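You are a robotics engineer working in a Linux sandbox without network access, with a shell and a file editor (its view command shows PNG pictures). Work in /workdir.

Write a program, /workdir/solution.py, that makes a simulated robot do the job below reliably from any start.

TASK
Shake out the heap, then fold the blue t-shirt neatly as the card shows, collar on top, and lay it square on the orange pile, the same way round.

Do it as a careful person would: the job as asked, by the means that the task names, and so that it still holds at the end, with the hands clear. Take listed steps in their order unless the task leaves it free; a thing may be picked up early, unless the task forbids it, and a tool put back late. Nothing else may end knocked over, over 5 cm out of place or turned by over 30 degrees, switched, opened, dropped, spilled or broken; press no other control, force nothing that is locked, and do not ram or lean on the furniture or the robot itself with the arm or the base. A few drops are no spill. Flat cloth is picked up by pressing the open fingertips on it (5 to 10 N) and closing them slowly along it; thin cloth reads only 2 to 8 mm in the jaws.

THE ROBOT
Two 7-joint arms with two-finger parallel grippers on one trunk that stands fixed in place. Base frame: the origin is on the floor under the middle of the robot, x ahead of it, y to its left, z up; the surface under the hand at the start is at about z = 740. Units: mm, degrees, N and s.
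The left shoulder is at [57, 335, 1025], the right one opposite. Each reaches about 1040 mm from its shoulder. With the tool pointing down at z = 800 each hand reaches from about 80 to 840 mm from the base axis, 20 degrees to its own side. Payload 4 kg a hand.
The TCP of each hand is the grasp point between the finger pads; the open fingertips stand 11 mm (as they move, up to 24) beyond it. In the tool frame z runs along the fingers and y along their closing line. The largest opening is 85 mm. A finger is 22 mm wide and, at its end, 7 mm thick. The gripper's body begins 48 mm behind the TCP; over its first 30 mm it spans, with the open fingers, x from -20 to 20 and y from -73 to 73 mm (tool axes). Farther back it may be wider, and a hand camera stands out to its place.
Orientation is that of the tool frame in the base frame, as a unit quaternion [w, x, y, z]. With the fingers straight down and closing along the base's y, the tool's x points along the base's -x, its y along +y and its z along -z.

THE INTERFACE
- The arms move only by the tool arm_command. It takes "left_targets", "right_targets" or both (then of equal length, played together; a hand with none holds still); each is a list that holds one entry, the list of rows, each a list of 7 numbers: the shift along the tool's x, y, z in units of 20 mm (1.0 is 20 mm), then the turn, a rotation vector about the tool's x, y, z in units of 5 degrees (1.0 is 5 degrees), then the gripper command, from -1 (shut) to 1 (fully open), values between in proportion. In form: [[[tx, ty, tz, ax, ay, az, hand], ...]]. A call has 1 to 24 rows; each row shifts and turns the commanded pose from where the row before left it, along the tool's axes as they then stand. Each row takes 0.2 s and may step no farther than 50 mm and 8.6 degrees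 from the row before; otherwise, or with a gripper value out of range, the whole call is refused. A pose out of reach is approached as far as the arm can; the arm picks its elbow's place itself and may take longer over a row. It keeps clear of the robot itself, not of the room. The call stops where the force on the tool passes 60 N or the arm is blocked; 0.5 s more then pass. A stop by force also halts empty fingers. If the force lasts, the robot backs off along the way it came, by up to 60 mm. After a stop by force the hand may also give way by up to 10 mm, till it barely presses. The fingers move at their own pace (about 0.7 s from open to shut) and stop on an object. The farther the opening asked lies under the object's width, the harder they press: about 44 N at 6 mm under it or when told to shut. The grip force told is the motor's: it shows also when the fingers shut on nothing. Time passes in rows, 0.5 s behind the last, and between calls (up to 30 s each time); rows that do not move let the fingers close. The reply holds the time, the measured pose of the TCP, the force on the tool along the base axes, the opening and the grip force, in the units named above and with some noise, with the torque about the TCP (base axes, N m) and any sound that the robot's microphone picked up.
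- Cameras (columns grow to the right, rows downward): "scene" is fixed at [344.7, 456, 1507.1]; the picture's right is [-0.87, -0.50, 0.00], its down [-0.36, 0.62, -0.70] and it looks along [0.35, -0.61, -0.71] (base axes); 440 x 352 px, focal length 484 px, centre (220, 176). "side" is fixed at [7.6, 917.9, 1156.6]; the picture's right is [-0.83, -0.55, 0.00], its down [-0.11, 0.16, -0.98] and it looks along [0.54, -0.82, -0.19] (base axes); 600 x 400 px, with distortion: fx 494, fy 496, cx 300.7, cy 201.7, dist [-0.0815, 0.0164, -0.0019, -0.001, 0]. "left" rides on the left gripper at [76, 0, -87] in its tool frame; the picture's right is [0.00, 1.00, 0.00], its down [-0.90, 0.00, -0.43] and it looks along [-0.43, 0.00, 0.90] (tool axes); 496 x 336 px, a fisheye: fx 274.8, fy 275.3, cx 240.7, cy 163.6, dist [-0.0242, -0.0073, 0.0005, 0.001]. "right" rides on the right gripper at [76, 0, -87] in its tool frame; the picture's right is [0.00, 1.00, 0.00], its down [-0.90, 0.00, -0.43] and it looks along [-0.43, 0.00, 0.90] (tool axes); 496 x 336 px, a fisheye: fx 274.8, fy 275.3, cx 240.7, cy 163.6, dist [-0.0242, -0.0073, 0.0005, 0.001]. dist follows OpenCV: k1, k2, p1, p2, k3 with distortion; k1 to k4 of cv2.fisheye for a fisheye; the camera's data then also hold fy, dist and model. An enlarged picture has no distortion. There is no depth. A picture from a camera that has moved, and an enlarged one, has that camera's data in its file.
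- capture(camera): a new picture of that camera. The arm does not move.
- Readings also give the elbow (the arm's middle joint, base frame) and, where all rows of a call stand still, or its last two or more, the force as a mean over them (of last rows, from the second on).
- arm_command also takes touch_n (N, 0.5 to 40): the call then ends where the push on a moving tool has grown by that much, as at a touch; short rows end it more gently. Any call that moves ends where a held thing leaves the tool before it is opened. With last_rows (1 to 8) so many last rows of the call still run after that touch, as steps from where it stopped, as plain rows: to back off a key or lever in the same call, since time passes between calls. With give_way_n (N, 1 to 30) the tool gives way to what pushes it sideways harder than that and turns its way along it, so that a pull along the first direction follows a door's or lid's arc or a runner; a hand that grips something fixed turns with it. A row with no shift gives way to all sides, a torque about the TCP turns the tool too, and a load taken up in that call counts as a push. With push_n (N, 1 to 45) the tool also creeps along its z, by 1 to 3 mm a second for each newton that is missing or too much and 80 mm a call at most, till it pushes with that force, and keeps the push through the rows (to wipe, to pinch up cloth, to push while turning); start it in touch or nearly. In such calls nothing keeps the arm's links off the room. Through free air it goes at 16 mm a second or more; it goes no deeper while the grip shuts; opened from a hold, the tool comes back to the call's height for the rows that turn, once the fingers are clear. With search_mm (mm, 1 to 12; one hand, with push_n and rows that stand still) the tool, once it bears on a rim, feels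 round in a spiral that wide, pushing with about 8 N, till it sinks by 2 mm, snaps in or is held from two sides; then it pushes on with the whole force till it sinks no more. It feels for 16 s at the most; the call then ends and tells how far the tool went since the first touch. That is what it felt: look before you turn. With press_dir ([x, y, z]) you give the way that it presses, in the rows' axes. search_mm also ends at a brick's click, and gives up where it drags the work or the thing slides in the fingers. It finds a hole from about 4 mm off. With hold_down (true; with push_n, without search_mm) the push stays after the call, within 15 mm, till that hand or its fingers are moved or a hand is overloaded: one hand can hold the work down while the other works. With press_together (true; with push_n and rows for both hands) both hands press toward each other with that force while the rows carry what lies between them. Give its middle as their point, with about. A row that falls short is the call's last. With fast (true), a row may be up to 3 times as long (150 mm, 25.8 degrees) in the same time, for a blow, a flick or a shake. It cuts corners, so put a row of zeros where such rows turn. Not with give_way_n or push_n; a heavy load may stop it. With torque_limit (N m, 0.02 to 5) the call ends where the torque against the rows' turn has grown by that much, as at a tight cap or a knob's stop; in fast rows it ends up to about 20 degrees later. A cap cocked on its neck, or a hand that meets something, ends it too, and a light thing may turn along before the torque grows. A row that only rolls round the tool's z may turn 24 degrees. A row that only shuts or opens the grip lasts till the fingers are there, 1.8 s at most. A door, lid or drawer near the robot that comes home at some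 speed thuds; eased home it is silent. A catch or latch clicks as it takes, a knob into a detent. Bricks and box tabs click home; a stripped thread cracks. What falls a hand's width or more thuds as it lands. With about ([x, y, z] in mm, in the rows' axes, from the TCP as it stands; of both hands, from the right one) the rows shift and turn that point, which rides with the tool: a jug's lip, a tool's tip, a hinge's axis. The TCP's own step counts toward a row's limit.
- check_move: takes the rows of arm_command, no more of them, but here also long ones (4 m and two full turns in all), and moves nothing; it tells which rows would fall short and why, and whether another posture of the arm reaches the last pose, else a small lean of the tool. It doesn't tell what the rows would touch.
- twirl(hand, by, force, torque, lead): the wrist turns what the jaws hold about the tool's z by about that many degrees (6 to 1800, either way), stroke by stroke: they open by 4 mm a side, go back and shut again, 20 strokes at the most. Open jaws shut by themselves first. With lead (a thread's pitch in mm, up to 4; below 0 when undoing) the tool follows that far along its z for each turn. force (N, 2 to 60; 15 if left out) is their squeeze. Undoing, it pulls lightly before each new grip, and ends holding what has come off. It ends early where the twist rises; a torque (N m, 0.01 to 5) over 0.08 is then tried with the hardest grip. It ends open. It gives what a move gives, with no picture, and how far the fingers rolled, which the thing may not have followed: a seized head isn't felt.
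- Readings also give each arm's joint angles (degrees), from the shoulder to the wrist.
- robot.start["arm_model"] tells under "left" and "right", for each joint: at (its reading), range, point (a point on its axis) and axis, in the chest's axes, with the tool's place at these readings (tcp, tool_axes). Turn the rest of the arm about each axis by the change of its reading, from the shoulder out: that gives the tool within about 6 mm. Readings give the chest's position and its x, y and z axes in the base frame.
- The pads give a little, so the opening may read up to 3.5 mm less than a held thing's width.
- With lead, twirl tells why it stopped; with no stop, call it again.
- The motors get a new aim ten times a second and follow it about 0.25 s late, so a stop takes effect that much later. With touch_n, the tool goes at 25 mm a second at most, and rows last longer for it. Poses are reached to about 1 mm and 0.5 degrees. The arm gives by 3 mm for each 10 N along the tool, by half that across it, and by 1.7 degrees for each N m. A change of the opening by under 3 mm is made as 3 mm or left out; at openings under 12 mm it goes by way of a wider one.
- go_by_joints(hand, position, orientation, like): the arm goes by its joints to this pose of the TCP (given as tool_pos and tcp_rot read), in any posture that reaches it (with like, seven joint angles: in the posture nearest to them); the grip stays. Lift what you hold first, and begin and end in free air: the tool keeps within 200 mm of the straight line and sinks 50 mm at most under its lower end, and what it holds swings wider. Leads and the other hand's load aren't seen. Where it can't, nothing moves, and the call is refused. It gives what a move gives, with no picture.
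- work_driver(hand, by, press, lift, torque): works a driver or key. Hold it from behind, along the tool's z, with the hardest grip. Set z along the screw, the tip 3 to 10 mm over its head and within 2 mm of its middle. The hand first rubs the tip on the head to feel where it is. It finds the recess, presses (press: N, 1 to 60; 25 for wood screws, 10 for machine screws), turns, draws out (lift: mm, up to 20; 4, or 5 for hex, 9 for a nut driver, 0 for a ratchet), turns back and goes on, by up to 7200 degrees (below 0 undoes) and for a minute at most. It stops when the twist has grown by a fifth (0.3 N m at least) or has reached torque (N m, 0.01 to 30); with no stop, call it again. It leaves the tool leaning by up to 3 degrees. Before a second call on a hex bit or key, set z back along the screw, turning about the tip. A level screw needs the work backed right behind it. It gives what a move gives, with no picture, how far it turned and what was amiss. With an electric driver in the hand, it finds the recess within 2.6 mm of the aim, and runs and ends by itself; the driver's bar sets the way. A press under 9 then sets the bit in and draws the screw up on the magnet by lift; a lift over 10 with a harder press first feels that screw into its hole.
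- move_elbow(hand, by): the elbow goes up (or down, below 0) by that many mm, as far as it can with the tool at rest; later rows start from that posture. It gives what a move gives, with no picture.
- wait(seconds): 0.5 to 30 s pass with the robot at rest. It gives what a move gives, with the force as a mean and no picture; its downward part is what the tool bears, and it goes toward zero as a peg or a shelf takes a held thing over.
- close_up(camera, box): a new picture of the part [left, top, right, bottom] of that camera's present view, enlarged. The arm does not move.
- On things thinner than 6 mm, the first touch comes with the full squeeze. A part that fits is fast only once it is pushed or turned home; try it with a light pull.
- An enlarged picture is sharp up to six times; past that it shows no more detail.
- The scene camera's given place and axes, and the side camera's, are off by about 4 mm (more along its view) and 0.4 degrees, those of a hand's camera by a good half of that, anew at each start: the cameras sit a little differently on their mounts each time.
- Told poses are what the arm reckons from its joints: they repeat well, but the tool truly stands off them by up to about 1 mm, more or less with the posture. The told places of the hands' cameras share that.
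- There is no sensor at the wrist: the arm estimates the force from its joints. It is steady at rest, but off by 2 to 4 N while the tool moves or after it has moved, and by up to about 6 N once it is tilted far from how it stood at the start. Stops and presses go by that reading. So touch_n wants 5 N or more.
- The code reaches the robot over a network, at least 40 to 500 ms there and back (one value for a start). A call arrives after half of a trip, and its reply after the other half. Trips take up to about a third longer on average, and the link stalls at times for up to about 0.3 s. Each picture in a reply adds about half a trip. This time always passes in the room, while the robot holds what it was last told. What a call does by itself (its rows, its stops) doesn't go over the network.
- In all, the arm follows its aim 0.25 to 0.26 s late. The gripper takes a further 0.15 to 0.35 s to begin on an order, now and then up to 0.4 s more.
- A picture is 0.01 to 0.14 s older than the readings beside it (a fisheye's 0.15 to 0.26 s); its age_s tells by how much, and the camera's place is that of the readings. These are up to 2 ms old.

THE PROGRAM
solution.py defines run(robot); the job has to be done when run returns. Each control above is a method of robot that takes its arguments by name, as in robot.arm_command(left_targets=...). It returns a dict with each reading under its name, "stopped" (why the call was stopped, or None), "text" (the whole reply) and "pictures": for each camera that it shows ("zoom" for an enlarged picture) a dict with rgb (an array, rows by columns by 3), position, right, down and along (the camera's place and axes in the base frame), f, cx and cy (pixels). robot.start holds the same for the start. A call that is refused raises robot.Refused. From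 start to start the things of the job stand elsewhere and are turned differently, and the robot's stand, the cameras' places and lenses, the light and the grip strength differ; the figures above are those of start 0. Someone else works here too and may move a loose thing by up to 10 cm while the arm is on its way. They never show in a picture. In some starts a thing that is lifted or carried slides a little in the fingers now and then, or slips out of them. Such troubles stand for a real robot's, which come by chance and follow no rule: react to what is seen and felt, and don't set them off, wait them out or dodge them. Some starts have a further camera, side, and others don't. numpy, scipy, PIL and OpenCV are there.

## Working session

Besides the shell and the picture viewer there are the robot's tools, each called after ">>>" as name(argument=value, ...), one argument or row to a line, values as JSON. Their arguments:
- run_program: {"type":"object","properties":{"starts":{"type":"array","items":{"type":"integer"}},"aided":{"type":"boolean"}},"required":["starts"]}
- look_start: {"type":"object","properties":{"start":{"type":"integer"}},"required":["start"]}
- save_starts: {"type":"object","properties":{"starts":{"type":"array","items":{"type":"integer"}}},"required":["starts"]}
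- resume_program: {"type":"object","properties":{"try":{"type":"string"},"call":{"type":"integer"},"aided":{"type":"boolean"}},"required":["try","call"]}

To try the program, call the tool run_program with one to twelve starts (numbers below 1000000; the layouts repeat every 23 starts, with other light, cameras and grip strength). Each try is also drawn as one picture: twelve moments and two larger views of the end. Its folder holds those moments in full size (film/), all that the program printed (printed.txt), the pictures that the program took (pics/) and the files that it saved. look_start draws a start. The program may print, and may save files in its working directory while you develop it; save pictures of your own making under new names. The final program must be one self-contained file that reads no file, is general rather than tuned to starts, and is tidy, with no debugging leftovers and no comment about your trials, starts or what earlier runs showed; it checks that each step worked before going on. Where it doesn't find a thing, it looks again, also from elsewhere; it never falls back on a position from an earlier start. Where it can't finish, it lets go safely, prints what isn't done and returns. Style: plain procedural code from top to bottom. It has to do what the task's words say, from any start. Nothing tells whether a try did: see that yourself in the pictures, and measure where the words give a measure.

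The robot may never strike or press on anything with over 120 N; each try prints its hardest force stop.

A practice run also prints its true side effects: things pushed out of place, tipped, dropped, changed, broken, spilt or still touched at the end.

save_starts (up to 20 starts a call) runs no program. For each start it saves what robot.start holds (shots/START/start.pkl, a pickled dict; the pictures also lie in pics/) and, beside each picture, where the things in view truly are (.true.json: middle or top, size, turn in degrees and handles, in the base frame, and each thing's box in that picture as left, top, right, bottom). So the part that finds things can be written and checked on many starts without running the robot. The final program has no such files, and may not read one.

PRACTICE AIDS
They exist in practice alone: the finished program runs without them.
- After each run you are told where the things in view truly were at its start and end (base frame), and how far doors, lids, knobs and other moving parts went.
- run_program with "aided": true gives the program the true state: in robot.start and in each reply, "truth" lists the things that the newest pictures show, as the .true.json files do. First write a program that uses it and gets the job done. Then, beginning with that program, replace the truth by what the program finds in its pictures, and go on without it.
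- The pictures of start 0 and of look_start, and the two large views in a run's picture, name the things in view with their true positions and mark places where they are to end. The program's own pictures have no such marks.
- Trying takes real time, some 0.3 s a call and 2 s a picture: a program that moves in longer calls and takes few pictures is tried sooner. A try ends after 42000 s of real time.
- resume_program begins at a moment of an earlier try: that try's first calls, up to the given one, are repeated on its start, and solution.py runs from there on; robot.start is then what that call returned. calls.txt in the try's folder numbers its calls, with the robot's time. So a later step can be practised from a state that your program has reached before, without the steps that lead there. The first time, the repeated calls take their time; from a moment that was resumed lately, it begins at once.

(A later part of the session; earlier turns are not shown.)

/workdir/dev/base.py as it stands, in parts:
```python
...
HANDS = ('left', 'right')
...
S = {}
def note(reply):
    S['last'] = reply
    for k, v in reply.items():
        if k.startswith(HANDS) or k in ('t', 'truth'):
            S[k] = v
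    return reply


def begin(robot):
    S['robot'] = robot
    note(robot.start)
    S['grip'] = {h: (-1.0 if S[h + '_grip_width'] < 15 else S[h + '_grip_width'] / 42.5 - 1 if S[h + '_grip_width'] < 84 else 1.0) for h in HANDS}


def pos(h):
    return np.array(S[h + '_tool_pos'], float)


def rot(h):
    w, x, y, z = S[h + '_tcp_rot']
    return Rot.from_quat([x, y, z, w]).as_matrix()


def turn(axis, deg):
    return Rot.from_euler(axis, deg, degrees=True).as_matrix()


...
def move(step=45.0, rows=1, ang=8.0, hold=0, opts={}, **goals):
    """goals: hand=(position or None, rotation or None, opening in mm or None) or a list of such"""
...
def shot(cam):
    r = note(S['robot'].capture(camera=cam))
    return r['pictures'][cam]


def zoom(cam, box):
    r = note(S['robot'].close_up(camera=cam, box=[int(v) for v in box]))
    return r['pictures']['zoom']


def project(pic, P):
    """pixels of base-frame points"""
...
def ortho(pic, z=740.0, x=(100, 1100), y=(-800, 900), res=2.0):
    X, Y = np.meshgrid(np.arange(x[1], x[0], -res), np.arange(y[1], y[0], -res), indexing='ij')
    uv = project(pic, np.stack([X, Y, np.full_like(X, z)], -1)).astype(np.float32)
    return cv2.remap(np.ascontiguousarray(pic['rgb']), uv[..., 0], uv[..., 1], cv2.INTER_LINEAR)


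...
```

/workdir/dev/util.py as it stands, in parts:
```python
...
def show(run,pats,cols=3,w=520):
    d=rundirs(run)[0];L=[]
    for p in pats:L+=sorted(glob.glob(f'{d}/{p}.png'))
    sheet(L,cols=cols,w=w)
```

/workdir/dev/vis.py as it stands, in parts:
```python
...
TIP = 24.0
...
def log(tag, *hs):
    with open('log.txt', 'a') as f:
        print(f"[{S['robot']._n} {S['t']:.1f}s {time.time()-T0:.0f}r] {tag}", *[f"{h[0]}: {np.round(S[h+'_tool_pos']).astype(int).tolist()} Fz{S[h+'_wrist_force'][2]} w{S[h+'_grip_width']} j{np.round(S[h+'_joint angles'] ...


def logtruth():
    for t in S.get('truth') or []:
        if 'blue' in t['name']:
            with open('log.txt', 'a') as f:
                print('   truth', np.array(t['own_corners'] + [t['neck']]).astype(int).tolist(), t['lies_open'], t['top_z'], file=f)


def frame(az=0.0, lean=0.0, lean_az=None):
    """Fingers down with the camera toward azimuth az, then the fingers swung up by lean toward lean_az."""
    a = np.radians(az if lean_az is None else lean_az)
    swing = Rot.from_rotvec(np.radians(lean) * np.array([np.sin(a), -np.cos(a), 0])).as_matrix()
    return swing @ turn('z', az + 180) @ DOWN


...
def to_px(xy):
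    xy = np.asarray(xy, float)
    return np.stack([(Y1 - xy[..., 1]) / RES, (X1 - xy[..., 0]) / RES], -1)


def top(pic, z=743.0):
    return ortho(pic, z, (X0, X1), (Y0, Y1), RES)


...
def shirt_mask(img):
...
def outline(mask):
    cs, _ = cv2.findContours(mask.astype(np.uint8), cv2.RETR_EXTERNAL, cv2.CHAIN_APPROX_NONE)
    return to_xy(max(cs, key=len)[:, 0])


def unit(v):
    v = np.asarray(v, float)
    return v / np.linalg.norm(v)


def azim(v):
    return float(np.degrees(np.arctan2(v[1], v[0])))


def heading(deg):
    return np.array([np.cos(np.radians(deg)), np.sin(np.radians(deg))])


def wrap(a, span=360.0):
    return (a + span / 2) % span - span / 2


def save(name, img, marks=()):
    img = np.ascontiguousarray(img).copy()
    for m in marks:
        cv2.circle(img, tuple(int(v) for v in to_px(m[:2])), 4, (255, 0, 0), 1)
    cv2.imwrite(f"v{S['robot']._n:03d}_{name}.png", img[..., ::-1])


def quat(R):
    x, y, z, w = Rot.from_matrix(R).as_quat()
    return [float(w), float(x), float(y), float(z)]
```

```bash
cd /workdir/dev; cat > com2.py <<'E'


SIDE = {'left': 1.0, 'right': -1.0}
SHOULDER = {h: np.array([60.0, 335.0 * SIDE[h], 1025.0]) for h in HANDS}
ZT = 740.0
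WRIST = 309.5 + TIP
UP = np.array([0, 0, 1.0])


def swing(R, toward, deg):
    """Swings the fingers up by deg toward a level direction."""
    return Rot.from_rotvec(np.radians(deg) * unit([toward[1], -toward[0], 0])).as_matrix() @ R


def strain(h, tip, R):
    w = tip - WRIST * R[:, 2] - SHOULDER[h]
    return max(np.linalg.norm(w) - 705, 300 - np.hypot(w[0], w[1]), 0)


def in_reach(h, tip, R, along=None):
    along = (tip - SHOULDER[h])[:2] if along is None else along
    return min((swing(R, along, a) for a in sorted(range(-50, 61), key=abs)), key=lambda Q: strain(h, tip, Q))


def jaws(h, xy, closing, cam=None):
    """Fingers down, closing along a level direction, the camera on the side nearest to azimuth cam."""
    cam = azim(np.asarray(xy)[:2] - SHOULDER[h][:2]) if cam is None else cam
    return frame(cam + wrap(azim(closing) + 90 - cam, 180))


def tip(h):
    return pos(h) + TIP * rot(h)[:, 2]


def at(h, p, R, w=None, along=None):
    p = np.asarray(p, float)
    R = in_reach(h, p, R, along)
    return (p - TIP * R[:, 2], R, w)


def lookpose(h):
    return (np.array([445, 190 * SIDE[h] + S['yc'] / 2, 1290]), frame(0, 13), 85)


def home(force=False):
    for h in HANDS:
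        j = S[h + '_joint angles']
        if force or j[1] < -10 or abs(j[2]) > 100 or abs(j[4]) > 100 or abs(j[6]) > 100:
            p, R, _ = lookpose(h)
            note(S['robot'].go_by_joints(hand=h, position=p.tolist(), orientation=quat(R), like=[10, 15, -20, 55, 10, 100, -20])); log('home', h)


def retreat():
    g = {}
    for h in HANDS:
        p = pos(h)
        q, R, w = lookpose(h)
        up = p + [0, 0, 60] if p[2] < 900 else p
        g[h] = [(up,), (np.array([480, (p[1] + q[1]) / 2, max(up[2], 1050)]), frame(0, 5)), (q, R, w)]
    move(**g, ang=8.5); log('away', *HANDS)
    home()


def release(hands, w=26):
    move(**{h: [(pos(h) + [0, 0, 0.2 * k], None, w) for k in (1, 2, 3, 4)] + [(pos(h) - 40 * rot(h)[:, 2],)] for h in hands}, step=20)


def look(name):
    S['pics'] = {h: shot(h) for h in HANDS}; logtruth()
    ims = [top(S['pics'][h]) for h in HANDS]
    ms = [shirt_mask(i) for i in ims]
    k = int(to_px([0, S['yc'] / 2])[0])
    S['img'] = np.concatenate([ims[0][:, :k], ims[1][:, k:]], 1)
    save(name, S['img'])
    return ms[0][0] & ms[1][0]


def fine(name, c, half=280):
    h = min(HANDS, key=lambda h: abs(pos(h)[1] - c[1]))
    uv = project(S['pics'][h], [[c[0] + a * half, c[1] + b * half, ZT] for a in (-1, 0, 1) for b in (-1, 0, 1)])
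    z = zoom(h, [*np.maximum(uv.min(0), 0), *np.minimum(uv.max(0), [496, 336])])
    x, y = (c[0] - half, c[0] + half), (c[1] - half, c[1] + half)
    im = np.ascontiguousarray(ortho(z, 743, x, y, 1.0))
    for X in range(int(np.ceil(x[0] / 100) * 100), int(x[1]), 100):
        im[min(int(x[1] - X), len(im) - 1), ::5] = (255, 0, 0); cv2.putText(im, str(X), (2, int(x[1] - X) - 2), 0, .35, (255, 0, 0))
    for Y in range(int(np.ceil(y[0] / 100) * 100), int(y[1]), 100):
        im[::5, min(int(y[1] - Y), len(im) - 1)] = (255, 0, 0); cv2.putText(im, str(Y), (int(y[1] - Y) + 2, 10), 0, .35, (255, 0, 0))
    cv2.imwrite(f"f{S['robot']._n:03d}_{name}.png", im[..., ::-1])


def pinch(goals, w=36, press=1.5, slide=0.0):
    """goals: hand -> (xy between the fingertips, level direction of the outer finger, upright tool rotation)"""
    g = {}
    for h, (p, d, R) in goals.items():
        R = in_reach(h, np.array([*p, ZT]), R, R[:2, 0])
        q = np.array([*p, ZT - press + 11 * abs(R[2, 0])]) - TIP * R[:, 2]
        back = -np.array([*d, 0]) * slide * w / 2
        mid = pos(h) if pos(h)[2] < 1100 else np.array([*(q[:2] + pos(h)[:2]) / 2, 1020])
        g[h] = [(mid, None, w), (q + [0, 0, 80], R), (q + [0, 0, 12],), (q,), (q,)]
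        g[h] += [(q + s * back + [0, 0, 0.2 * k], None, v * w) for k, (v, s) in enumerate(((0.7, 0), (0.4, 0.3), (0, 0.6), (0, 1), (0, 1)), 1)]
    move(**g); log('shut', *goals)


def grips():
    return [S[h + '_grip_width'] for h in HANDS]
E
cat > e6.py <<'E'


def unflop(m):
    O = outline(m)
    ym = (O[:, 1].max() + O[:, 1].min()) / 2
    mid = O[abs(O[:, 1] - ym) < 90]
    xf, xh = np.percentile(mid[:, 0], [15, 85])
    flap = 438 - 8 - (xh - xf)
    r = flap - 23 - 25
    log(f'fold {xf} hem {xh} flap {flap} ym {ym}')
    g = {h: (np.array([xf + r, ym + 100 * SIDE[h]]), np.array([1, 0]), frame(90 * SIDE[h])) for h in HANDS}
    pinch(g, w=30, press=-1.5)
    shot('side')
    move(**{h: [at(h, [xf + (r + 5) * np.cos(a) - 8 * a / np.pi, ym + 100 * SIDE[h], ZT + 10 + 0.8 * r * np.sin(a)], turn('y', -25 * a / np.pi) @ g[h][2]) for a in np.linspace(0.3, np.pi, 8)] for h in HANDS}); log('unflopped', *HANDS)
    shot('side')
    release(HANDS)
    retreat()


def run(robot):
    begin(robot); S['yc'] = yc = -110; xe = 210
    home(True)
    g = {'left': (np.array([598, 86]), np.array([0, 1]), frame(0)), 'right': (np.array([585, -295]), np.array([0, -1]), frame(0))}
    pinch(g)
    F = lambda h, a, b: turn('y', -a) @ frame(0, b, -90 * SIDE[h])
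    move(**{h: [at(h, tip(h) + [0, 0, 100], frame(0)), at(h, [735, yc + SIDE[h] * 215, 1130], F(h, 20, 20))] for h in HANDS}); log('hang', *HANDS)
    move(**{h: at(h, [735, yc + SIDE[h] * 265, 1130], F(h, 20, 20)) for h in HANDS}, step=20, opts=dict(touch_n=6)); log('stretch', *HANDS)
    shot('side'); shot('scene')
    L = tip('left')[1] - tip('right')[1] - 12
    move(**{h: [at(h, [xe + 190, yc + SIDE[h] * L / 2, 765], F(h, 0, 20)), at(h, [xe + 180, yc + SIDE[h] * L / 2, 750], F(h, 0, 20))] for h in HANDS}); log('laid', *HANDS)
    release(HANDS)
    retreat()
    m = look('d'); fine('d', (480, yc))
    unflop(m)
    m = look('u'); fine('u', (480, yc))
E
cat base.py vis.py com2.py e6.py > ../solution.py
```

```text
(no output)
```

>>> resume_program(
  try="006_start16",
  call=36,
)

```text
start 16: the program ran to its end; ended at 201 s after 23 calls; force stops 0; side effects: none; picture: runs/008_start16/film.png
truly, at the start (base frame, mm): blue t-shirt middle [602.0, -101.0, 768.0], its own corners (two of the hem, then the upper outer ends) [[536.0, -95.0, 742.0], [581.0, -175.0, 742.0], [616.0, -196.0, 741.0], [543.0, -28.0, 741.0]], the middle of its top edge [703.0, -102.0, 742.0], 20% lying open; folded orange t-shirt middle [417.0, 342.0, 771.0], turned -88.0 degrees; folded orange t-shirt middle [428.0, 348.0, 750.0], turned -90.0 degrees
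truly, at the end (base frame, mm): blue t-shirt middle [322.0, -132.0, 751.0], its own corners (two of the hem, then the upper outer ends) [[521.0, -129.0, 742.0], [375.0, 24.0, 742.0], [293.0, 74.0, 741.0], [308.0, -377.0, 755.0]], the middle of its top edge [213.0, -149.0, 742.0], 54% lying open
stopped: stopped in row 3 (left hand): the force on the tool changed by as much as was asked; the commanded pose now lies on the row's line, as far along as the tool got
```

```bash
cd /workdir/dev; cut -c1-250 ../runs/008_start16/log.txt; rm -f /tmp/a.png; python3 -c "
from util import *
show(8,['f*_d','f*_u','pics/*side','pics/*scene'],cols=3,w=500)"
```

```text
[2 145.4s 4r] home l: [446, 135, 1290] Fz0.0 w85.2 j[20, 15, -20, 46, 14, 110, -33] 
[3 150.4s 6r] home r: [445, -245, 1290] Fz0.8 w85.2 j[0, 8, -20, 55, 7, 106, -16] 
[4 160.7s 71r] shut l: [599, 84, 768] Fz6.6 w2.4 j[17, 56, -15, 73, 16, 53, -35] r: [583, -294, 767] Fz9.0 w4.0 j[-3, 48, -11, 89, 11, 43, -12] 
[5 163.5s 90r] hang l: [729, 112, 1145] Fz-2.4 w2.4 j[4, 43, -24, 33, 4, 82, -15] r: [728, -332, 1146] Fz-0.4 w2.0 j[-17, 42, -21, 34, -7, 88, 6] 
[6 166.5s 107r] stretch l: [726, 154, 1152] Fz-1.5 w2.4 j[-2, 42, -26, 36, 2, 82, -11] r: [727, -376, 1151] Fz0.7 w2.0 j[-22, 42, -22, 35, -9, 87, 11] stopped in row 3 (left hand): the force on the tool changed by as much as was asked; the commanded 
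[9 169.8s 129r] laid l: [394, 152, 770] Fz-0.4 w2.4 j[-8, 40, -28, 127, -7, 11, -7] r: [390, -371, 771] Fz1.5 w2.0 j[-39, 40, -21, 122, -11, 28, 32] 
[11 176.2s 144r] away l: [447, 137, 1289] Fz-0.6 w85.2 j[15, 15, -26, 46, 15, 110, -34] r: [446, -243, 1289] Fz0.7 w85.2 j[-4, 8, -25, 54, 8, 106, -18] 
[14 176.2s 146r] fold 352.0 hem 636.3 flap 145.70000000000005 ym -149.0 
[16 189.4s 230r] shut l: [451, -48, 768] Fz2.1 w4.0 j[41, 50, -6, 85, 6, 45, -139] r: [452, -251, 768] Fz7.6 w4.0 j[8, 38, -5, 116, 7, 27, -108] 
[18 192.6s 294r] unflopped l: [240, -49, 800] Fz-1.7 w3.6 j[101, 38, 30, 119, 8, 23, -175] r: [245, -242, 772] Fz0.8 w2.8 j[35, 35, -1, 134, 15, 31, -136] left hand out of reach, approached as far as the arm can: row 8 (row 8: the arm would meet the 
[21 200.6s 321r] away l: [444, 134, 1290] Fz-0.8 w85.2 j[29, 14, -5, 46, 9, 109, -30] r: [447, -245, 1289] Fz1.6 w85.2 j[6, 8, -11, 54, 6, 106, -15] 
```

View /tmp/a.png

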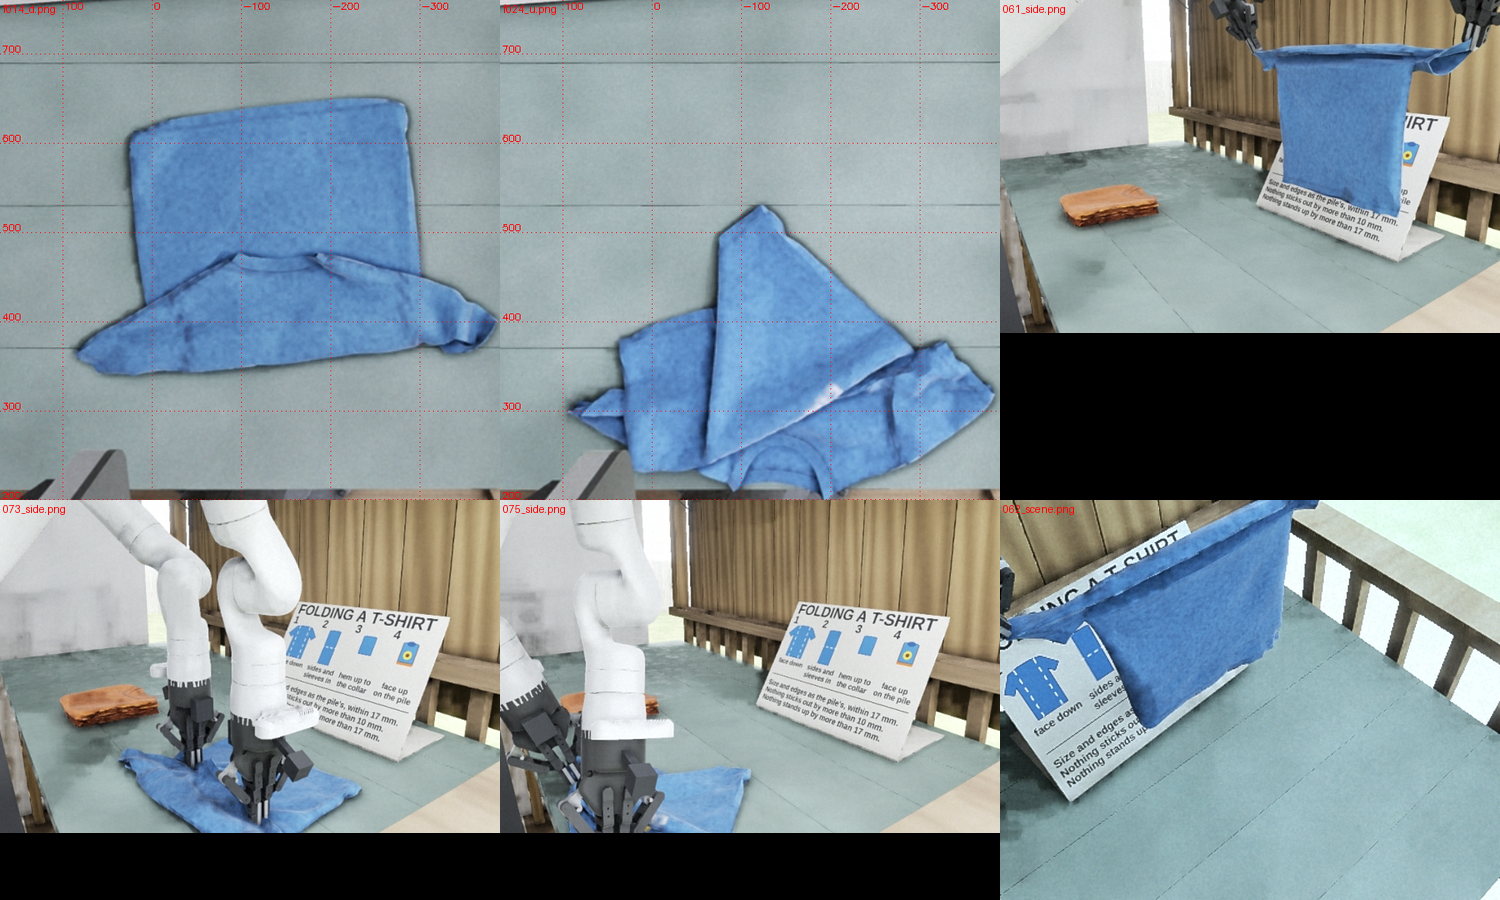

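```bash
cd /workdir/dev; sed -n 47,51p ../runs/008_start16/calls.txt; cat > e7.py <<'E'


def run(robot):
    begin(robot); S['yc'] = yc = -110; xe = 210
    g = {'left': (np.array([585, 24]), np.array([0, 1]), frame(0)), 'right': (np.array([622, -289]), np.array([0, -1]), frame(0))}
    pinch(g)
    L = 310
    P = lambda h, x, z: at(h, [x, -125 + SIDE[h] * L / 2, ZT + z], frame(0))
    move(**{h: [P(h, 570, 130), P(h, 450, 270), P(h, 330, 310), P(h, 290, 400)] for h in HANDS}); log('hang', *HANDS)
    shot('side'); shot('scene')
    move(**{h: [P(h, 300, 390), P(h, 680, 40), P(h, 700, 12)] for h in HANDS}); log('laid', *HANDS)
    release(HANDS)
    retreat()
    m = look('u'); fine('u', (480, yc))
E
cat base.py vis.py com2.py e7.py > ../solution.py
```

```text
47 176.3 s capture
48 176.4 s capture
49 176.7 s close_up
50 182.8 s arm_command
51 189.4 s arm_command
```

>>> resume_program(
  try="008_start16",
  call=49,
)

```text
start 16: the program ran to its end; ended at 199 s after 10 calls; force stops 0; side effects: none; picture: runs/009_start16/film.png
truly, at the start (base frame, mm): blue t-shirt middle [602.0, -101.0, 768.0], its own corners (two of the hem, then the upper outer ends) [[536.0, -95.0, 742.0], [581.0, -175.0, 742.0], [616.0, -196.0, 741.0], [543.0, -28.0, 741.0]], the middle of its top edge [703.0, -102.0, 742.0], 20% lying open; folded orange t-shirt middle [417.0, 342.0, 771.0], turned -88.0 degrees; folded orange t-shirt middle [428.0, 348.0, 750.0], turned -90.0 degrees
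truly, at the end (base frame, mm): blue t-shirt middle [502.0, -126.0, 744.0], its own corners (two of the hem, then the upper outer ends) [[721.0, -288.0, 742.0], [727.0, 30.0, 745.0], [385.0, 106.0, 749.0], [422.0, -282.0, 741.0]], the middle of its top edge [303.0, -131.0, 742.0], 92% lying open
```

```bash
cd /workdir/dev; cut -c1-250 ../runs/009_start16/log.txt; rm -f /tmp/a.png; python3 -c "
from util import *
show(9,['f*_u','pics/*side','pics/*scene'],cols=3,w=460)"
```

```text
[2 183.7s 195r] shut l: [586, 23, 766] Fz1.9 w1.6 j[20, 59, -21, 68, 22, 57, -44] r: [625, -289, 766] Fz2.7 w2.4 j[-5, 53, -17, 80, 18, 49, -17] 
[3 187.4s 224r] hang l: [291, 29, 1164] Fz-0.1 w1.6 j[27, 12, -33, 74, 6, 97, -59] r: [294, -279, 1162] Fz-1.2 w2.4 j[-14, -1, -25, 88, 0, 105, -11] 
[6 191.1s 259r] laid l: [700, 31, 776] Fz0.2 w1.6 j[19, 71, -21, 36, 20, 73, -32] r: [701, -279, 777] Fz2.8 w2.4 j[-3, 62, -19, 57, 19, 63, -15] 
[8 198.4s 281r] away l: [446, 133, 1291] Fz-1.2 w85.2 j[16, 16, -27, 45, 17, 110, -34] r: [446, -247, 1291] Fz1.2 w85.2 j[-6, 8, -27, 54, 8, 106, -17] 
```

View /tmp/a.png

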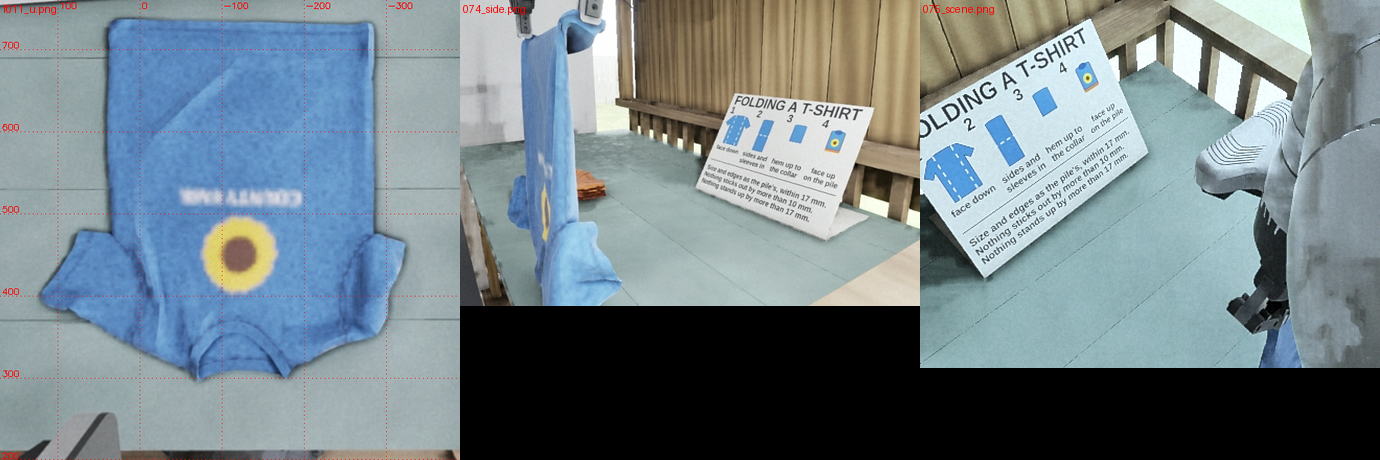

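```bash
cd /workdir/dev; python3 - <<'E'
s=open('com2.py').read()
a=s.index('def pinch(goals'); b=s.index('def grips')
s=s[:a]+'''def pinch_rot(h, p, d, cam=None):
    """The tool rotation nearest to closing along d that reaches p with both fingertips level."""
    p = np.array([*p, ZT])
    tries = [jaws(h, p, heading(azim(d) + a), cam) for a in sorted(range(-80, 81, 10), key=abs)]
    tries = [min((swing(R, R[:2, 0], a) for a in sorted(range(-36, 37), key=abs)), key=lambda Q: strain(h, p, Q)) for R in tries]
    return min(tries, key=lambda R: strain(h, p, R))


def pinch(goals, w=36, press=1.5, slide=0.0, z=ZT):
    """goals: hand -> (xy of the fingertips once shut, level direction toward the outer finger, tool rotation)"""
    g = {}
    for h, (p, d, R) in goals.items():
        q = np.array([*p, z - press + 11 * abs(R[2, 0])]) - TIP * R[:, 2]
        out = R[:, 1] * np.sign(R[:2, 1] @ d) * slide * w / 2
        mid = pos(h) if pos(h)[2] < 1100 else np.array([*(q[:2] + pos(h)[:2]) / 2, 1020])
        g[h] = [(mid, None, w), (q + out + [0, 0, 80], R), (q + out + [0, 0, 12],), (q + out,), (q + out,)]
        g[h] += [(q + s * out + [0, 0, 0.2 * k], None, v * w) for k, (v, s) in enumerate(((0.7, 1), (0.4, 0.7), (0, 0.4), (0, 0), (0, 0)), 1)]
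    move(**g); log('shut', *goals)


'''+s[b:]
open('com2.py','w').write(s)
E
cat > e8.py <<'E'


def fold(pts, origin, n, z1=12, tilt=25, rise=0.8, loop=6):
    """Folds the pinched points over the line through origin; n points from the line to them."""
    g = {}
    for h, p in pts.items():
        r = (p - origin) @ n
        R = rot(h)
        g[h] = [at(h, [*(p - n * (r - loop / 2) * (1 - np.cos(a))), ZT + z1 * a / np.pi + rise * r * np.sin(a)], swing(R, n, tilt * a / np.pi)) for a in np.linspace(0, np.pi, 11)[1:]]
    move(**g, hold=1); log('folded', *pts)


def run(robot):
    begin(robot); S['yc'] = yc = -110; xe = 210
    ym = -125
    for s, sleeve in ((1, [402, 100]), (-1, [428, -297])):
        n = np.array([0, s])
        pts = {'left': np.array(sleeve), 'right': np.array([718, ym + s * 146])}
        pinch({h: (p, n, pinch_rot(h, p, n)) for h, p in pts.items()}, w=32, slide=1)
        shot('side')
        fold(pts, np.array([0, ym + s * 94.5]), n)
        shot('side')
        release(HANDS)
        retreat()
        m = look('s'); fine('s', (500, yc))
E
cat base.py vis.py com2.py e8.py > ../solution.py; tail -1 ../runs/009_start16/calls.txt
```

```text
59 198.8 s close_up
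```

>>> resume_program(
  try="009_start16",
  call=59,
)

```text
start 16: the program ran to its end; ended at 231 s after 18 calls; force stops 0; side effects: none; picture: runs/010_start16/film.png
truly, at the start (base frame, mm): blue t-shirt middle [602.0, -101.0, 768.0], its own corners (two of the hem, then the upper outer ends) [[536.0, -95.0, 742.0], [581.0, -175.0, 742.0], [616.0, -196.0, 741.0], [543.0, -28.0, 741.0]], the middle of its top edge [703.0, -102.0, 742.0], 20% lying open; folded orange t-shirt middle [417.0, 342.0, 771.0], turned -88.0 degrees; folded orange t-shirt middle [428.0, 348.0, 750.0], turned -90.0 degrees
truly, at the end (base frame, mm): blue t-shirt middle [504.0, -131.0, 747.0], its own corners (two of the hem, then the upper outer ends) [[714.0, -278.0, 749.0], [723.0, -82.0, 755.0], [392.0, -152.0, 754.0], [426.0, -206.0, 767.0]], the middle of its top edge [305.0, -129.0, 742.0], 60% lying open
```

```bash
cd /workdir/dev; cut -c1-330 ../runs/010_start16/log.txt; rm -f /tmp/a.png; python3 -c "
from util import *
show(10,['f*_s','pics/*side'],cols=3,w=460)"
```

```text
[2 205.0s 244r] shut l: [403, 98, 766] Fz5.3 w1.6 j[20, 41, -20, 112, 25, 31, -58] r: [714, 22, 767] Fz3.1 w2.0 j[25, 73, -21, 35, 27, 68, -39] 
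[4 208.7s 316r] folded l: [400, -164, 772] Fz-0.3 w1.6 j[58, 72, -14, 37, 24, 92, -68] r: [713, -86, 772] Fz2.7 w2.0 j[-6, 66, -39, 66, 19, 41, -22] 
[7 215.2s 359r] away l: [445, 136, 1291] Fz-0.6 w84.8 j[19, 15, -21, 45, 14, 110, -33] r: [446, -247, 1289] Fz2.3 w85.2 j[-15, 9, -39, 54, 11, 106, -19] 
[11 220.3s 366r] shut l: [424, -308, 847] Fz-0.9 w32.0 j[61, 70, -18, 25, 28, 82, -70] r: [719, -288, 844] Fz-1.1 w32.4 j[-6, 62, -29, 47, 26, 76, -15] left hand out of reach, approached as far as the arm can: row 15 (row 15: the arm would meet the other arm; short by 7.0 mm and 0.0 degrees) 
[13 224.2s 415r] folded l: [424, -138, 774] Fz0.4 w1.6 j[38, 47, -16, 104, 33, 5, -81] r: [715, -164, 772] Fz1.5 w0.0 j[21, 74, -15, 35, 38, 82, -36] 
[16 230.6s 445r] away l: [447, 134, 1291] Fz-1.1 w85.2 j[11, 17, -37, 44, 21, 111, -37] r: [444, -244, 1289] Fz2.4 w85.2 j[-9, 8, -32, 54, 10, 106, -18] 
```

View /tmp/a.png

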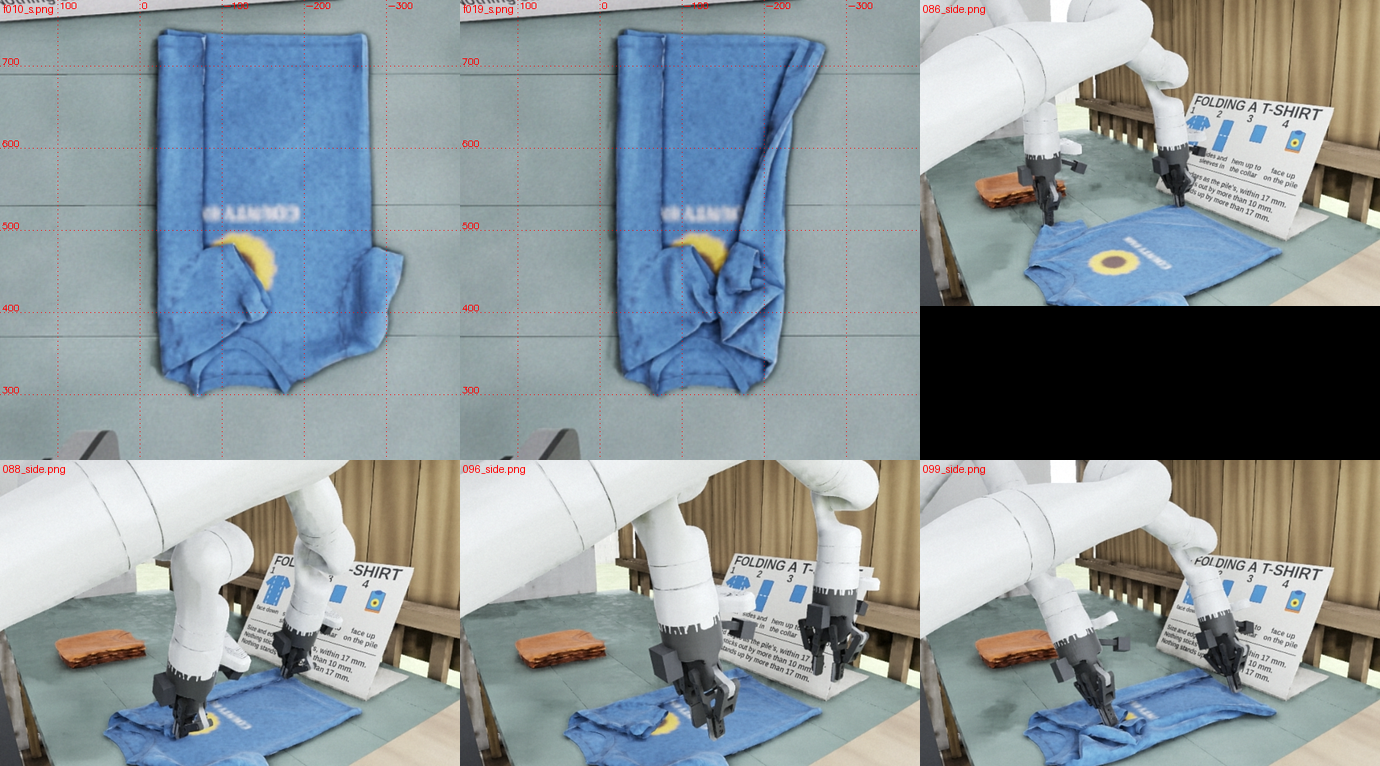

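```bash
cd /workdir/dev; sed -n 66,69p ../runs/010_start16/calls.txt; python3 - <<'E'
s=open('e8.py').read()
s=s[:s.index('def run')]+'''def run(robot):
    begin(robot); S['yc'] = yc = -110; xe = 210
    n = np.array([0, -1])
    pts = {'left': np.array([376, -286]), 'right': np.array([720, -264])}
    d = heading(-145)
    R = frame(-55, 32)
    pinch({'left': (pts['left'], d, R), 'right': (pts['right'], n, pinch_rot('right', pts['right'], n))}, w=32, slide=1)
    shot('side')
    fold(pts, np.array([0, -203]), n, tilt=15)
    release(HANDS)
    retreat()
    m = look('s'); fine('s', (500, yc))
    n = np.array([1, 0])
    pts = {'left': np.array([720, -55]), 'right': np.array([720, -178])}
    pinch({'left': (pts['left'], n, frame(-70, 22)), 'right': (pts['right'], n, frame(-90, -15))}, w=40, slide=1, press=1)
    shot('side')
    fold(pts, np.array([520, 0]), n, z1=20, tilt=0, rise=0.75, loop=0)
    shot('side')
    release(HANDS)
    retreat()
    m = look('h'); fine('h', (440, yc), 200)
'''
open('e8.py','w').write(s)
E
cat base.py vis.py com2.py e8.py > ../solution.py
```

```text
66 215.3 s capture
67 215.4 s capture
68 215.7 s close_up
69 220.3 s arm_command
```

>>> resume_program(
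  try="010_start16",
  call=68,
)

```text
start 16: the program crashed; ended at 235 s after 7 calls; force stops 0; side effects: none; picture: runs/011_start16/film.png
truly, at the start (base frame, mm): blue t-shirt middle [602.0, -101.0, 768.0], its own corners (two of the hem, then the upper outer ends) [[536.0, -95.0, 742.0], [581.0, -175.0, 742.0], [616.0, -196.0, 741.0], [543.0, -28.0, 741.0]], the middle of its top edge [703.0, -102.0, 742.0], 20% lying open; folded orange t-shirt middle [417.0, 342.0, 771.0], turned -88.0 degrees; folded orange t-shirt middle [428.0, 348.0, 750.0], turned -90.0 degrees
truly, at the end (base frame, mm): blue t-shirt middle [507.0, -115.0, 748.0], its own corners (two of the hem, then the upper outer ends) [[727.0, -148.0, 752.0], [724.0, -86.0, 754.0], [394.0, -138.0, 752.0], [390.0, -182.0, 760.0]], the middle of its top edge [308.0, -111.0, 742.0], 49% lying open
Traceback (most recent call last):
  File "solution.py", line 415, in run
    retreat()
    ~~~~~~~^^
  File "solution.py", line 341, in retreat
    home()
    ~~~~^^
  File "solution.py", line 330, in home
    note(S['robot'].go_by_joints(hand=h, position=p.tolist(), orientation=quat(R), like=[10, 15, -20, 55, 10, 100, -20])); log('home', h)
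         ~~~~~~~~~~~~~~~~~~~~~~~^^^^^^^^^^^^^^^^^^^^^^^^^^^^^^^^^^^^^^^^^^^^^^^^^^^^^^^^^^^^^^^^^^^^^^^^^^^^^^^^^^^^^^^^
Refused: it found no way there; nothing moved
```

```bash
cd /workdir/dev; cut -c1-330 ../runs/011_start16/log.txt; rm -f /tmp/a.png; python3 -c "
from util import *
show(11,['f*_s','f*_h','pics/*side'],cols=3,w=460)"
```

```text
[3 222.6s 192r] shut l: [368, -277, 767] Fz2.2 w2.4 j[62, 53, -6, 91, 67, 10, -72] r: [721, -267, 766] Fz7.3 w2.0 j[-4, 67, -28, 50, 28, 68, -19] 
[5 225.5s 234r] folded l: [370, -110, 770] Fz2.8 w2.4 j[76, 55, 39, 131, 36, -58, -48] r: [718, -141, 772] Fz-0.9 w2.0 j[17, 73, -20, 35, 33, 80, -32] 
[7 234.7s 274r] away l: [446, 133, 1279] Fz-1.4 w85.2 j[74, 32, 106, 51, 137, -118, -176] r: [445, -243, 1291] Fz-0.9 w85.2 j[-8, 9, -31, 54, 10, 107, -18] left hand out of reach, approached as far as the arm can: row 16 (row 16: joint 6, 7 at its end (1 is at the shoulder); short by 12.0 mm and 0.0 degrees) 
```

View /tmp/a.png

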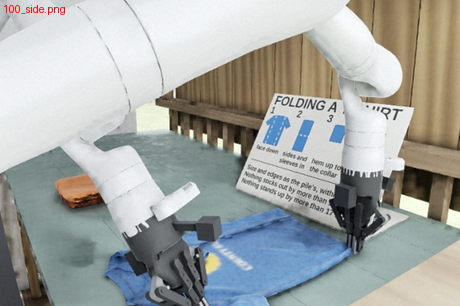

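```bash
cd /workdir/dev; python3 - <<'E'
s=open('com2.py').read()
a=s.index('def strain('); b=s.index('def in_reach')
s=s[:a]+'''def strain(h, tip, R):
    """How far a pose is from those the arm takes with its elbow up and its wrist bent downward."""
    w = tip - WRIST * R[:, 2] - SHOULDER[h]
    span, level = np.linalg.norm(w), np.hypot(w[0], w[1])
    forearm = np.arctan2(w[2], level) - np.arccos(np.clip((314 ** 2 + span ** 2 - 421 ** 2) / (628 * span), -1, 1))
    bend = wrap(np.degrees(forearm - np.arctan2(R[2, 2], R[:2, 2] @ w[:2] / level)))
    return max(span - 705, 280 - level, 3 * (14 - bend), 3 * (bend - 110), 0)


'''+s[b:]
s=s.replace('''def tip(h):''','''def between(R, Q, t):
    return R @ Rot.from_rotvec(t * Rot.from_matrix(R.T @ Q).as_rotvec()).as_matrix()


def upright(R):
    return frame(azim(R[:2, 1]) + 90)


def tip(h):''')
open('com2.py','w').write(s)
s=open('e8.py').read()
s=s.replace("swing(R, n, tilt * a / np.pi))","between(R, swing(upright(R), n, tilt) if tilt else R, a / np.pi))")
open('e8.py','w').write(s)
E
cat base.py vis.py com2.py e8.py > ../solution.py; python3 - <<'E'
exec(open('/workdir/solution.py').read())
print(np.round(upright(frame(-55,32))-frame(-55),3))
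for h,p,R in (('left',[376,-286,740],frame(-55,32)),('left',[720,-55,740],frame(-70,22)),('right',[720,-178,740],frame(-90,-15)),('left',[320,-55,760],frame(-70,22)),('right',[320,-178,760],frame(-90,-15))):
    print(strain(h,np.array(p),R), np.round(R[:,2],2), np.round(at(h,p,R)[1][:,2],2))
E
```

```text
[[0. 0. 0.]
 [0. 0. 0.]
 [0. 0. 0.]]
28.44595107999126 [ 0.3  -0.43 -0.85] [ 0.27 -0.37 -0.89]
0 [ 0.13 -0.35 -0.93] [ 0.13 -0.35 -0.93]
0 [-0.    0.26 -0.97] [-0.    0.26 -0.97]
48.024294212654524 [ 0.13 -0.35 -0.93] [ 0.05 -0.23 -0.97]
20.911667937965404 [-0.    0.26 -0.97] [-0.06  0.22 -0.97]
```

```bash
cd /workdir/dev; sed -i 's/R = frame(-55, 32)/R = frame(-55, 27)/' e8.py; cat base.py vis.py com2.py e8.py > ../solution.py
```

```text
(no output)
```

>>> resume_program(
  try="010_start16",
  call=68,
)

```text
start 16: the program ran to its end; ended at 252 s after 19 calls; force stops 0; side effects: none; picture: runs/012_start16/film.png
truly, at the start (base frame, mm): blue t-shirt middle [602.0, -101.0, 768.0], its own corners (two of the hem, then the upper outer ends) [[536.0, -95.0, 742.0], [581.0, -175.0, 742.0], [616.0, -196.0, 741.0], [543.0, -28.0, 741.0]], the middle of its top edge [703.0, -102.0, 742.0], 20% lying open; folded orange t-shirt middle [417.0, 342.0, 771.0], turned -88.0 degrees; folded orange t-shirt middle [428.0, 348.0, 750.0], turned -90.0 degrees
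truly, at the end (base frame, mm): blue t-shirt middle [435.0, -108.0, 755.0], its own corners (two of the hem, then the upper outer ends) [[431.0, -59.0, 772.0], [333.0, -55.0, 748.0], [396.0, -146.0, 752.0], [396.0, -192.0, 758.0]], the middle of its top edge [310.0, -121.0, 742.0], 25% lying open
```

```bash
cd /workdir/dev; cut -c1-330 ../runs/012_start16/log.txt; rm -f /tmp/a.png; python3 -c "
from util import *
show(12,['f*_s','f*_h','pics/*side'],cols=3,w=460)"
```

```text
[3 222.6s 49r] shut l: [371, -278, 767] Fz1.9 w2.4 j[54, 55, -20, 85, 56, 23, -55] r: [721, -266, 766] Fz7.8 w2.0 j[-4, 67, -29, 51, 29, 67, -19] 
[5 225.6s 79r] folded l: [375, -119, 774] Fz0.5 w2.4 j[25, 53, -40, 97, 42, 32, -29] r: [718, -141, 772] Fz-0.2 w2.0 j[17, 73, -20, 34, 33, 81, -32] 
[7 231.9s 105r] away l: [447, 135, 1290] Fz-1.4 w85.2 j[10, 17, -38, 45, 21, 111, -37] r: [446, -244, 1291] Fz2.2 w85.2 j[-10, 9, -34, 54, 11, 107, -19] 
[12 239.9s 143r] shut l: [720, -46, 769] Fz3.5 w1.6 j[8, 76, -51, 46, 40, 55, 31] r: [722, -183, 770] Fz3.6 w0.0 j[0, 66, -15, 51, -2, 62, -95] 
[14 244.4s 198r] folded l: [316, -48, 782] Fz0.2 w1.2 j[29, 42, -33, 116, 47, 21, -27] r: [319, -184, 783] Fz2.4 w0.0 j[0, 32, -20, 134, -10, 16, -99] 
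[17 251.4s 225r] away l: [446, 137, 1289] Fz-0.8 w85.2 j[11, 16, -34, 46, 19, 110, -36] r: [445, -244, 1290] Fz1.9 w85.2 j[-10, 9, -34, 54, 10, 106, -19] 
```

View /tmp/a.png

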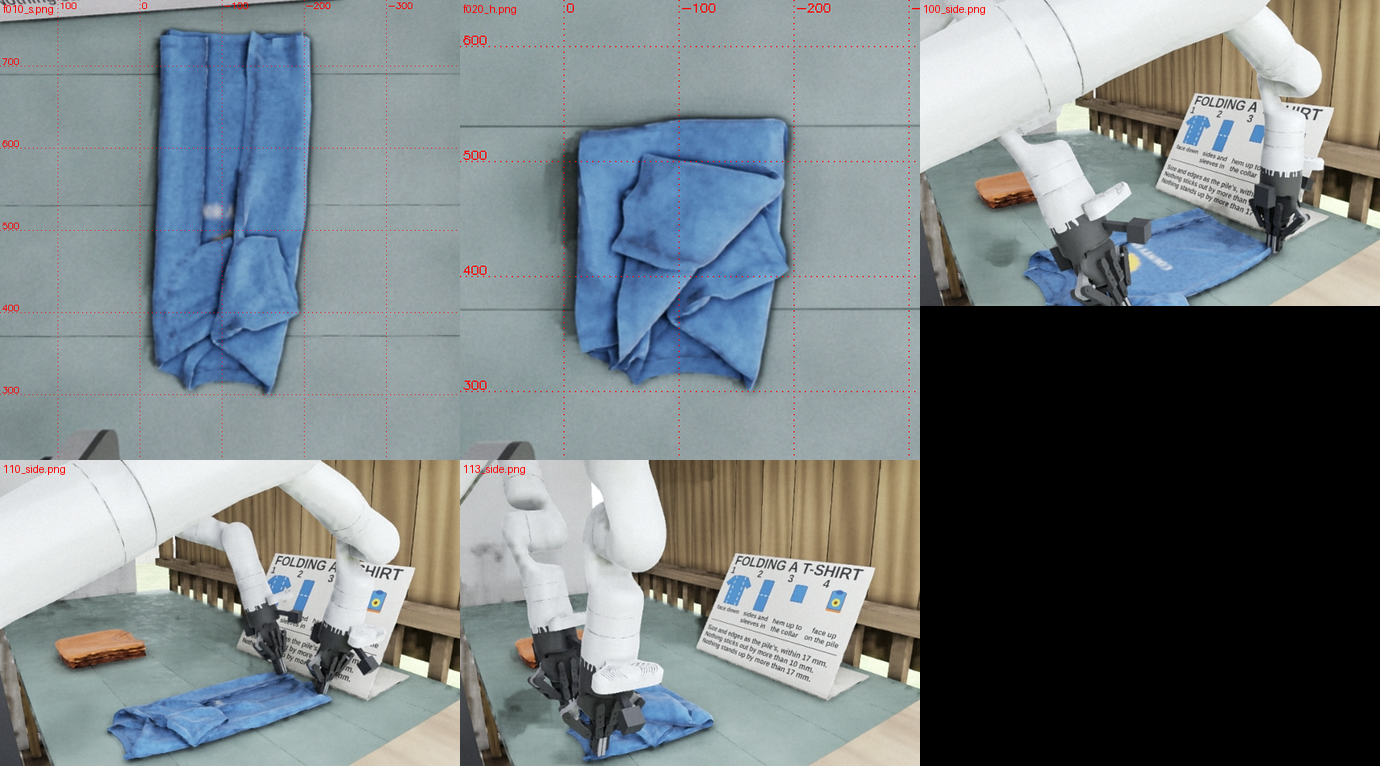

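```bash
cd /workdir/dev; sed -n 76,78p ../runs/012_start16/calls.txt; cat > e9.py <<'E'


def peek(c, half=14):
    uv = project(S['side'], [c])[0]
    zoom('side', [uv[0] - 1.5 * half, uv[1] - half, uv[0] + 1.5 * half, uv[1] + half])


def run(robot):
    begin(robot); S['yc'] = yc = -110; xe = 210
    S['side'] = shot('side')
    h = 'right'; R = frame(-90); p = np.array([738, -60.0]); w = 40
    R = frame(-90); p = np.array([738, -178.0])
    c = [738, -178, 755]
    move(right=[([600, -200, 1000], None, w), ([*p, 850], R), ([*p, 776],)], hold=3); log('above', h)
    for z in (768, 765, 762.5, 760.5):
        move(right=([*p, z],), hold=3); log(f'z{z}', h)
    peek(c, 22)
    for k, v in enumerate((30, 20, 13, 0)):
        move(right=([*p, 760.5 + 0.2 * (k + 1)], None, v), hold=3); log(f'w{v}', h); peek(c, 22)
    move(right=([p[0] - 10, p[1], 810],), hold=1); log('up', h); peek([738, -178, 775], 30)
    shot('right')
E
cat base.py vis.py com2.py e9.py > ../solution.py
```

```text
76 232.1 s capture
77 232.3 s close_up
78 238.5 s arm_command
```

>>> resume_program(
  try="012_start16",
  call=77,
)

```text
start 16: the program ran to its end; ended at 252 s after 19 calls; force stops 0; side effects: fair tee is still touched; picture: runs/013_start16/film.png
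truly, at the start (base frame, mm): blue t-shirt middle [602.0, -101.0, 768.0], its own corners (two of the hem, then the upper outer ends) [[536.0, -95.0, 742.0], [581.0, -175.0, 742.0], [616.0, -196.0, 741.0], [543.0, -28.0, 741.0]], the middle of its top edge [703.0, -102.0, 742.0], 20% lying open; folded orange t-shirt middle [417.0, 342.0, 771.0], turned -88.0 degrees; folded orange t-shirt middle [428.0, 348.0, 750.0], turned -90.0 degrees
truly, at the end (base frame, mm): blue t-shirt middle [524.0, -120.0, 748.0], its own corners (two of the hem, then the upper outer ends) [[735.0, -162.0, 754.0], [741.0, -94.0, 754.0], [412.0, -149.0, 752.0], [410.0, -196.0, 758.0]], the middle of its top edge [323.0, -125.0, 742.0], 50% lying open; folding card middle [858.0, -35.0, 873.0], turned -86.0 degrees
```

```bash
cd /workdir/dev; cut -c1-70 ../runs/013_start16/log.txt; rm -f /tmp/a.png; python3 -c "
from util import *
show(13,['pics/*zoom','pics/*right'],cols=4,w=390)"
```

```text
[4 238.7s 115r] above r: [738, -176, 776] Fz0.7 w40.8 j[11, 70, -8, 37
[5 240.1s 125r] z768 r: [739, -178, 768] Fz0.4 w40.8 j[10, 70, -8, 37,
[6 241.5s 136r] z765 r: [738, -178, 767] Fz1.7 w40.8 j[10, 70, -8, 37,
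[7 242.8s 146r] z762.5 r: [739, -178, 766] Fz6.0 w41.2 j[10, 71, -8, 3
[8 244.2s 172r] z760.5 r: [739, -178, 765] Fz12.5 w41.6 j[10, 71, -9, 
[10 245.7s 191r] w30 r: [738, -177, 766] Fz20.1 w31.2 j[10, 71, -9, 36
[12 247.2s 207r] w20 r: [738, -177, 767] Fz28.4 w22.0 j[10, 70, -9, 37
[14 248.8s 221r] w13 r: [739, -176, 768] Fz34.1 w14.4 j[10, 70, -9, 38
[16 250.2s 236r] w0 r: [740, -177, 767] Fz40.0 w1.6 j[10, 70, -10, 39,
[18 251.3s 248r] up r: [724, -182, 776] Fz1.1 w1.2 j[9, 66, -9, 44, 8,
```

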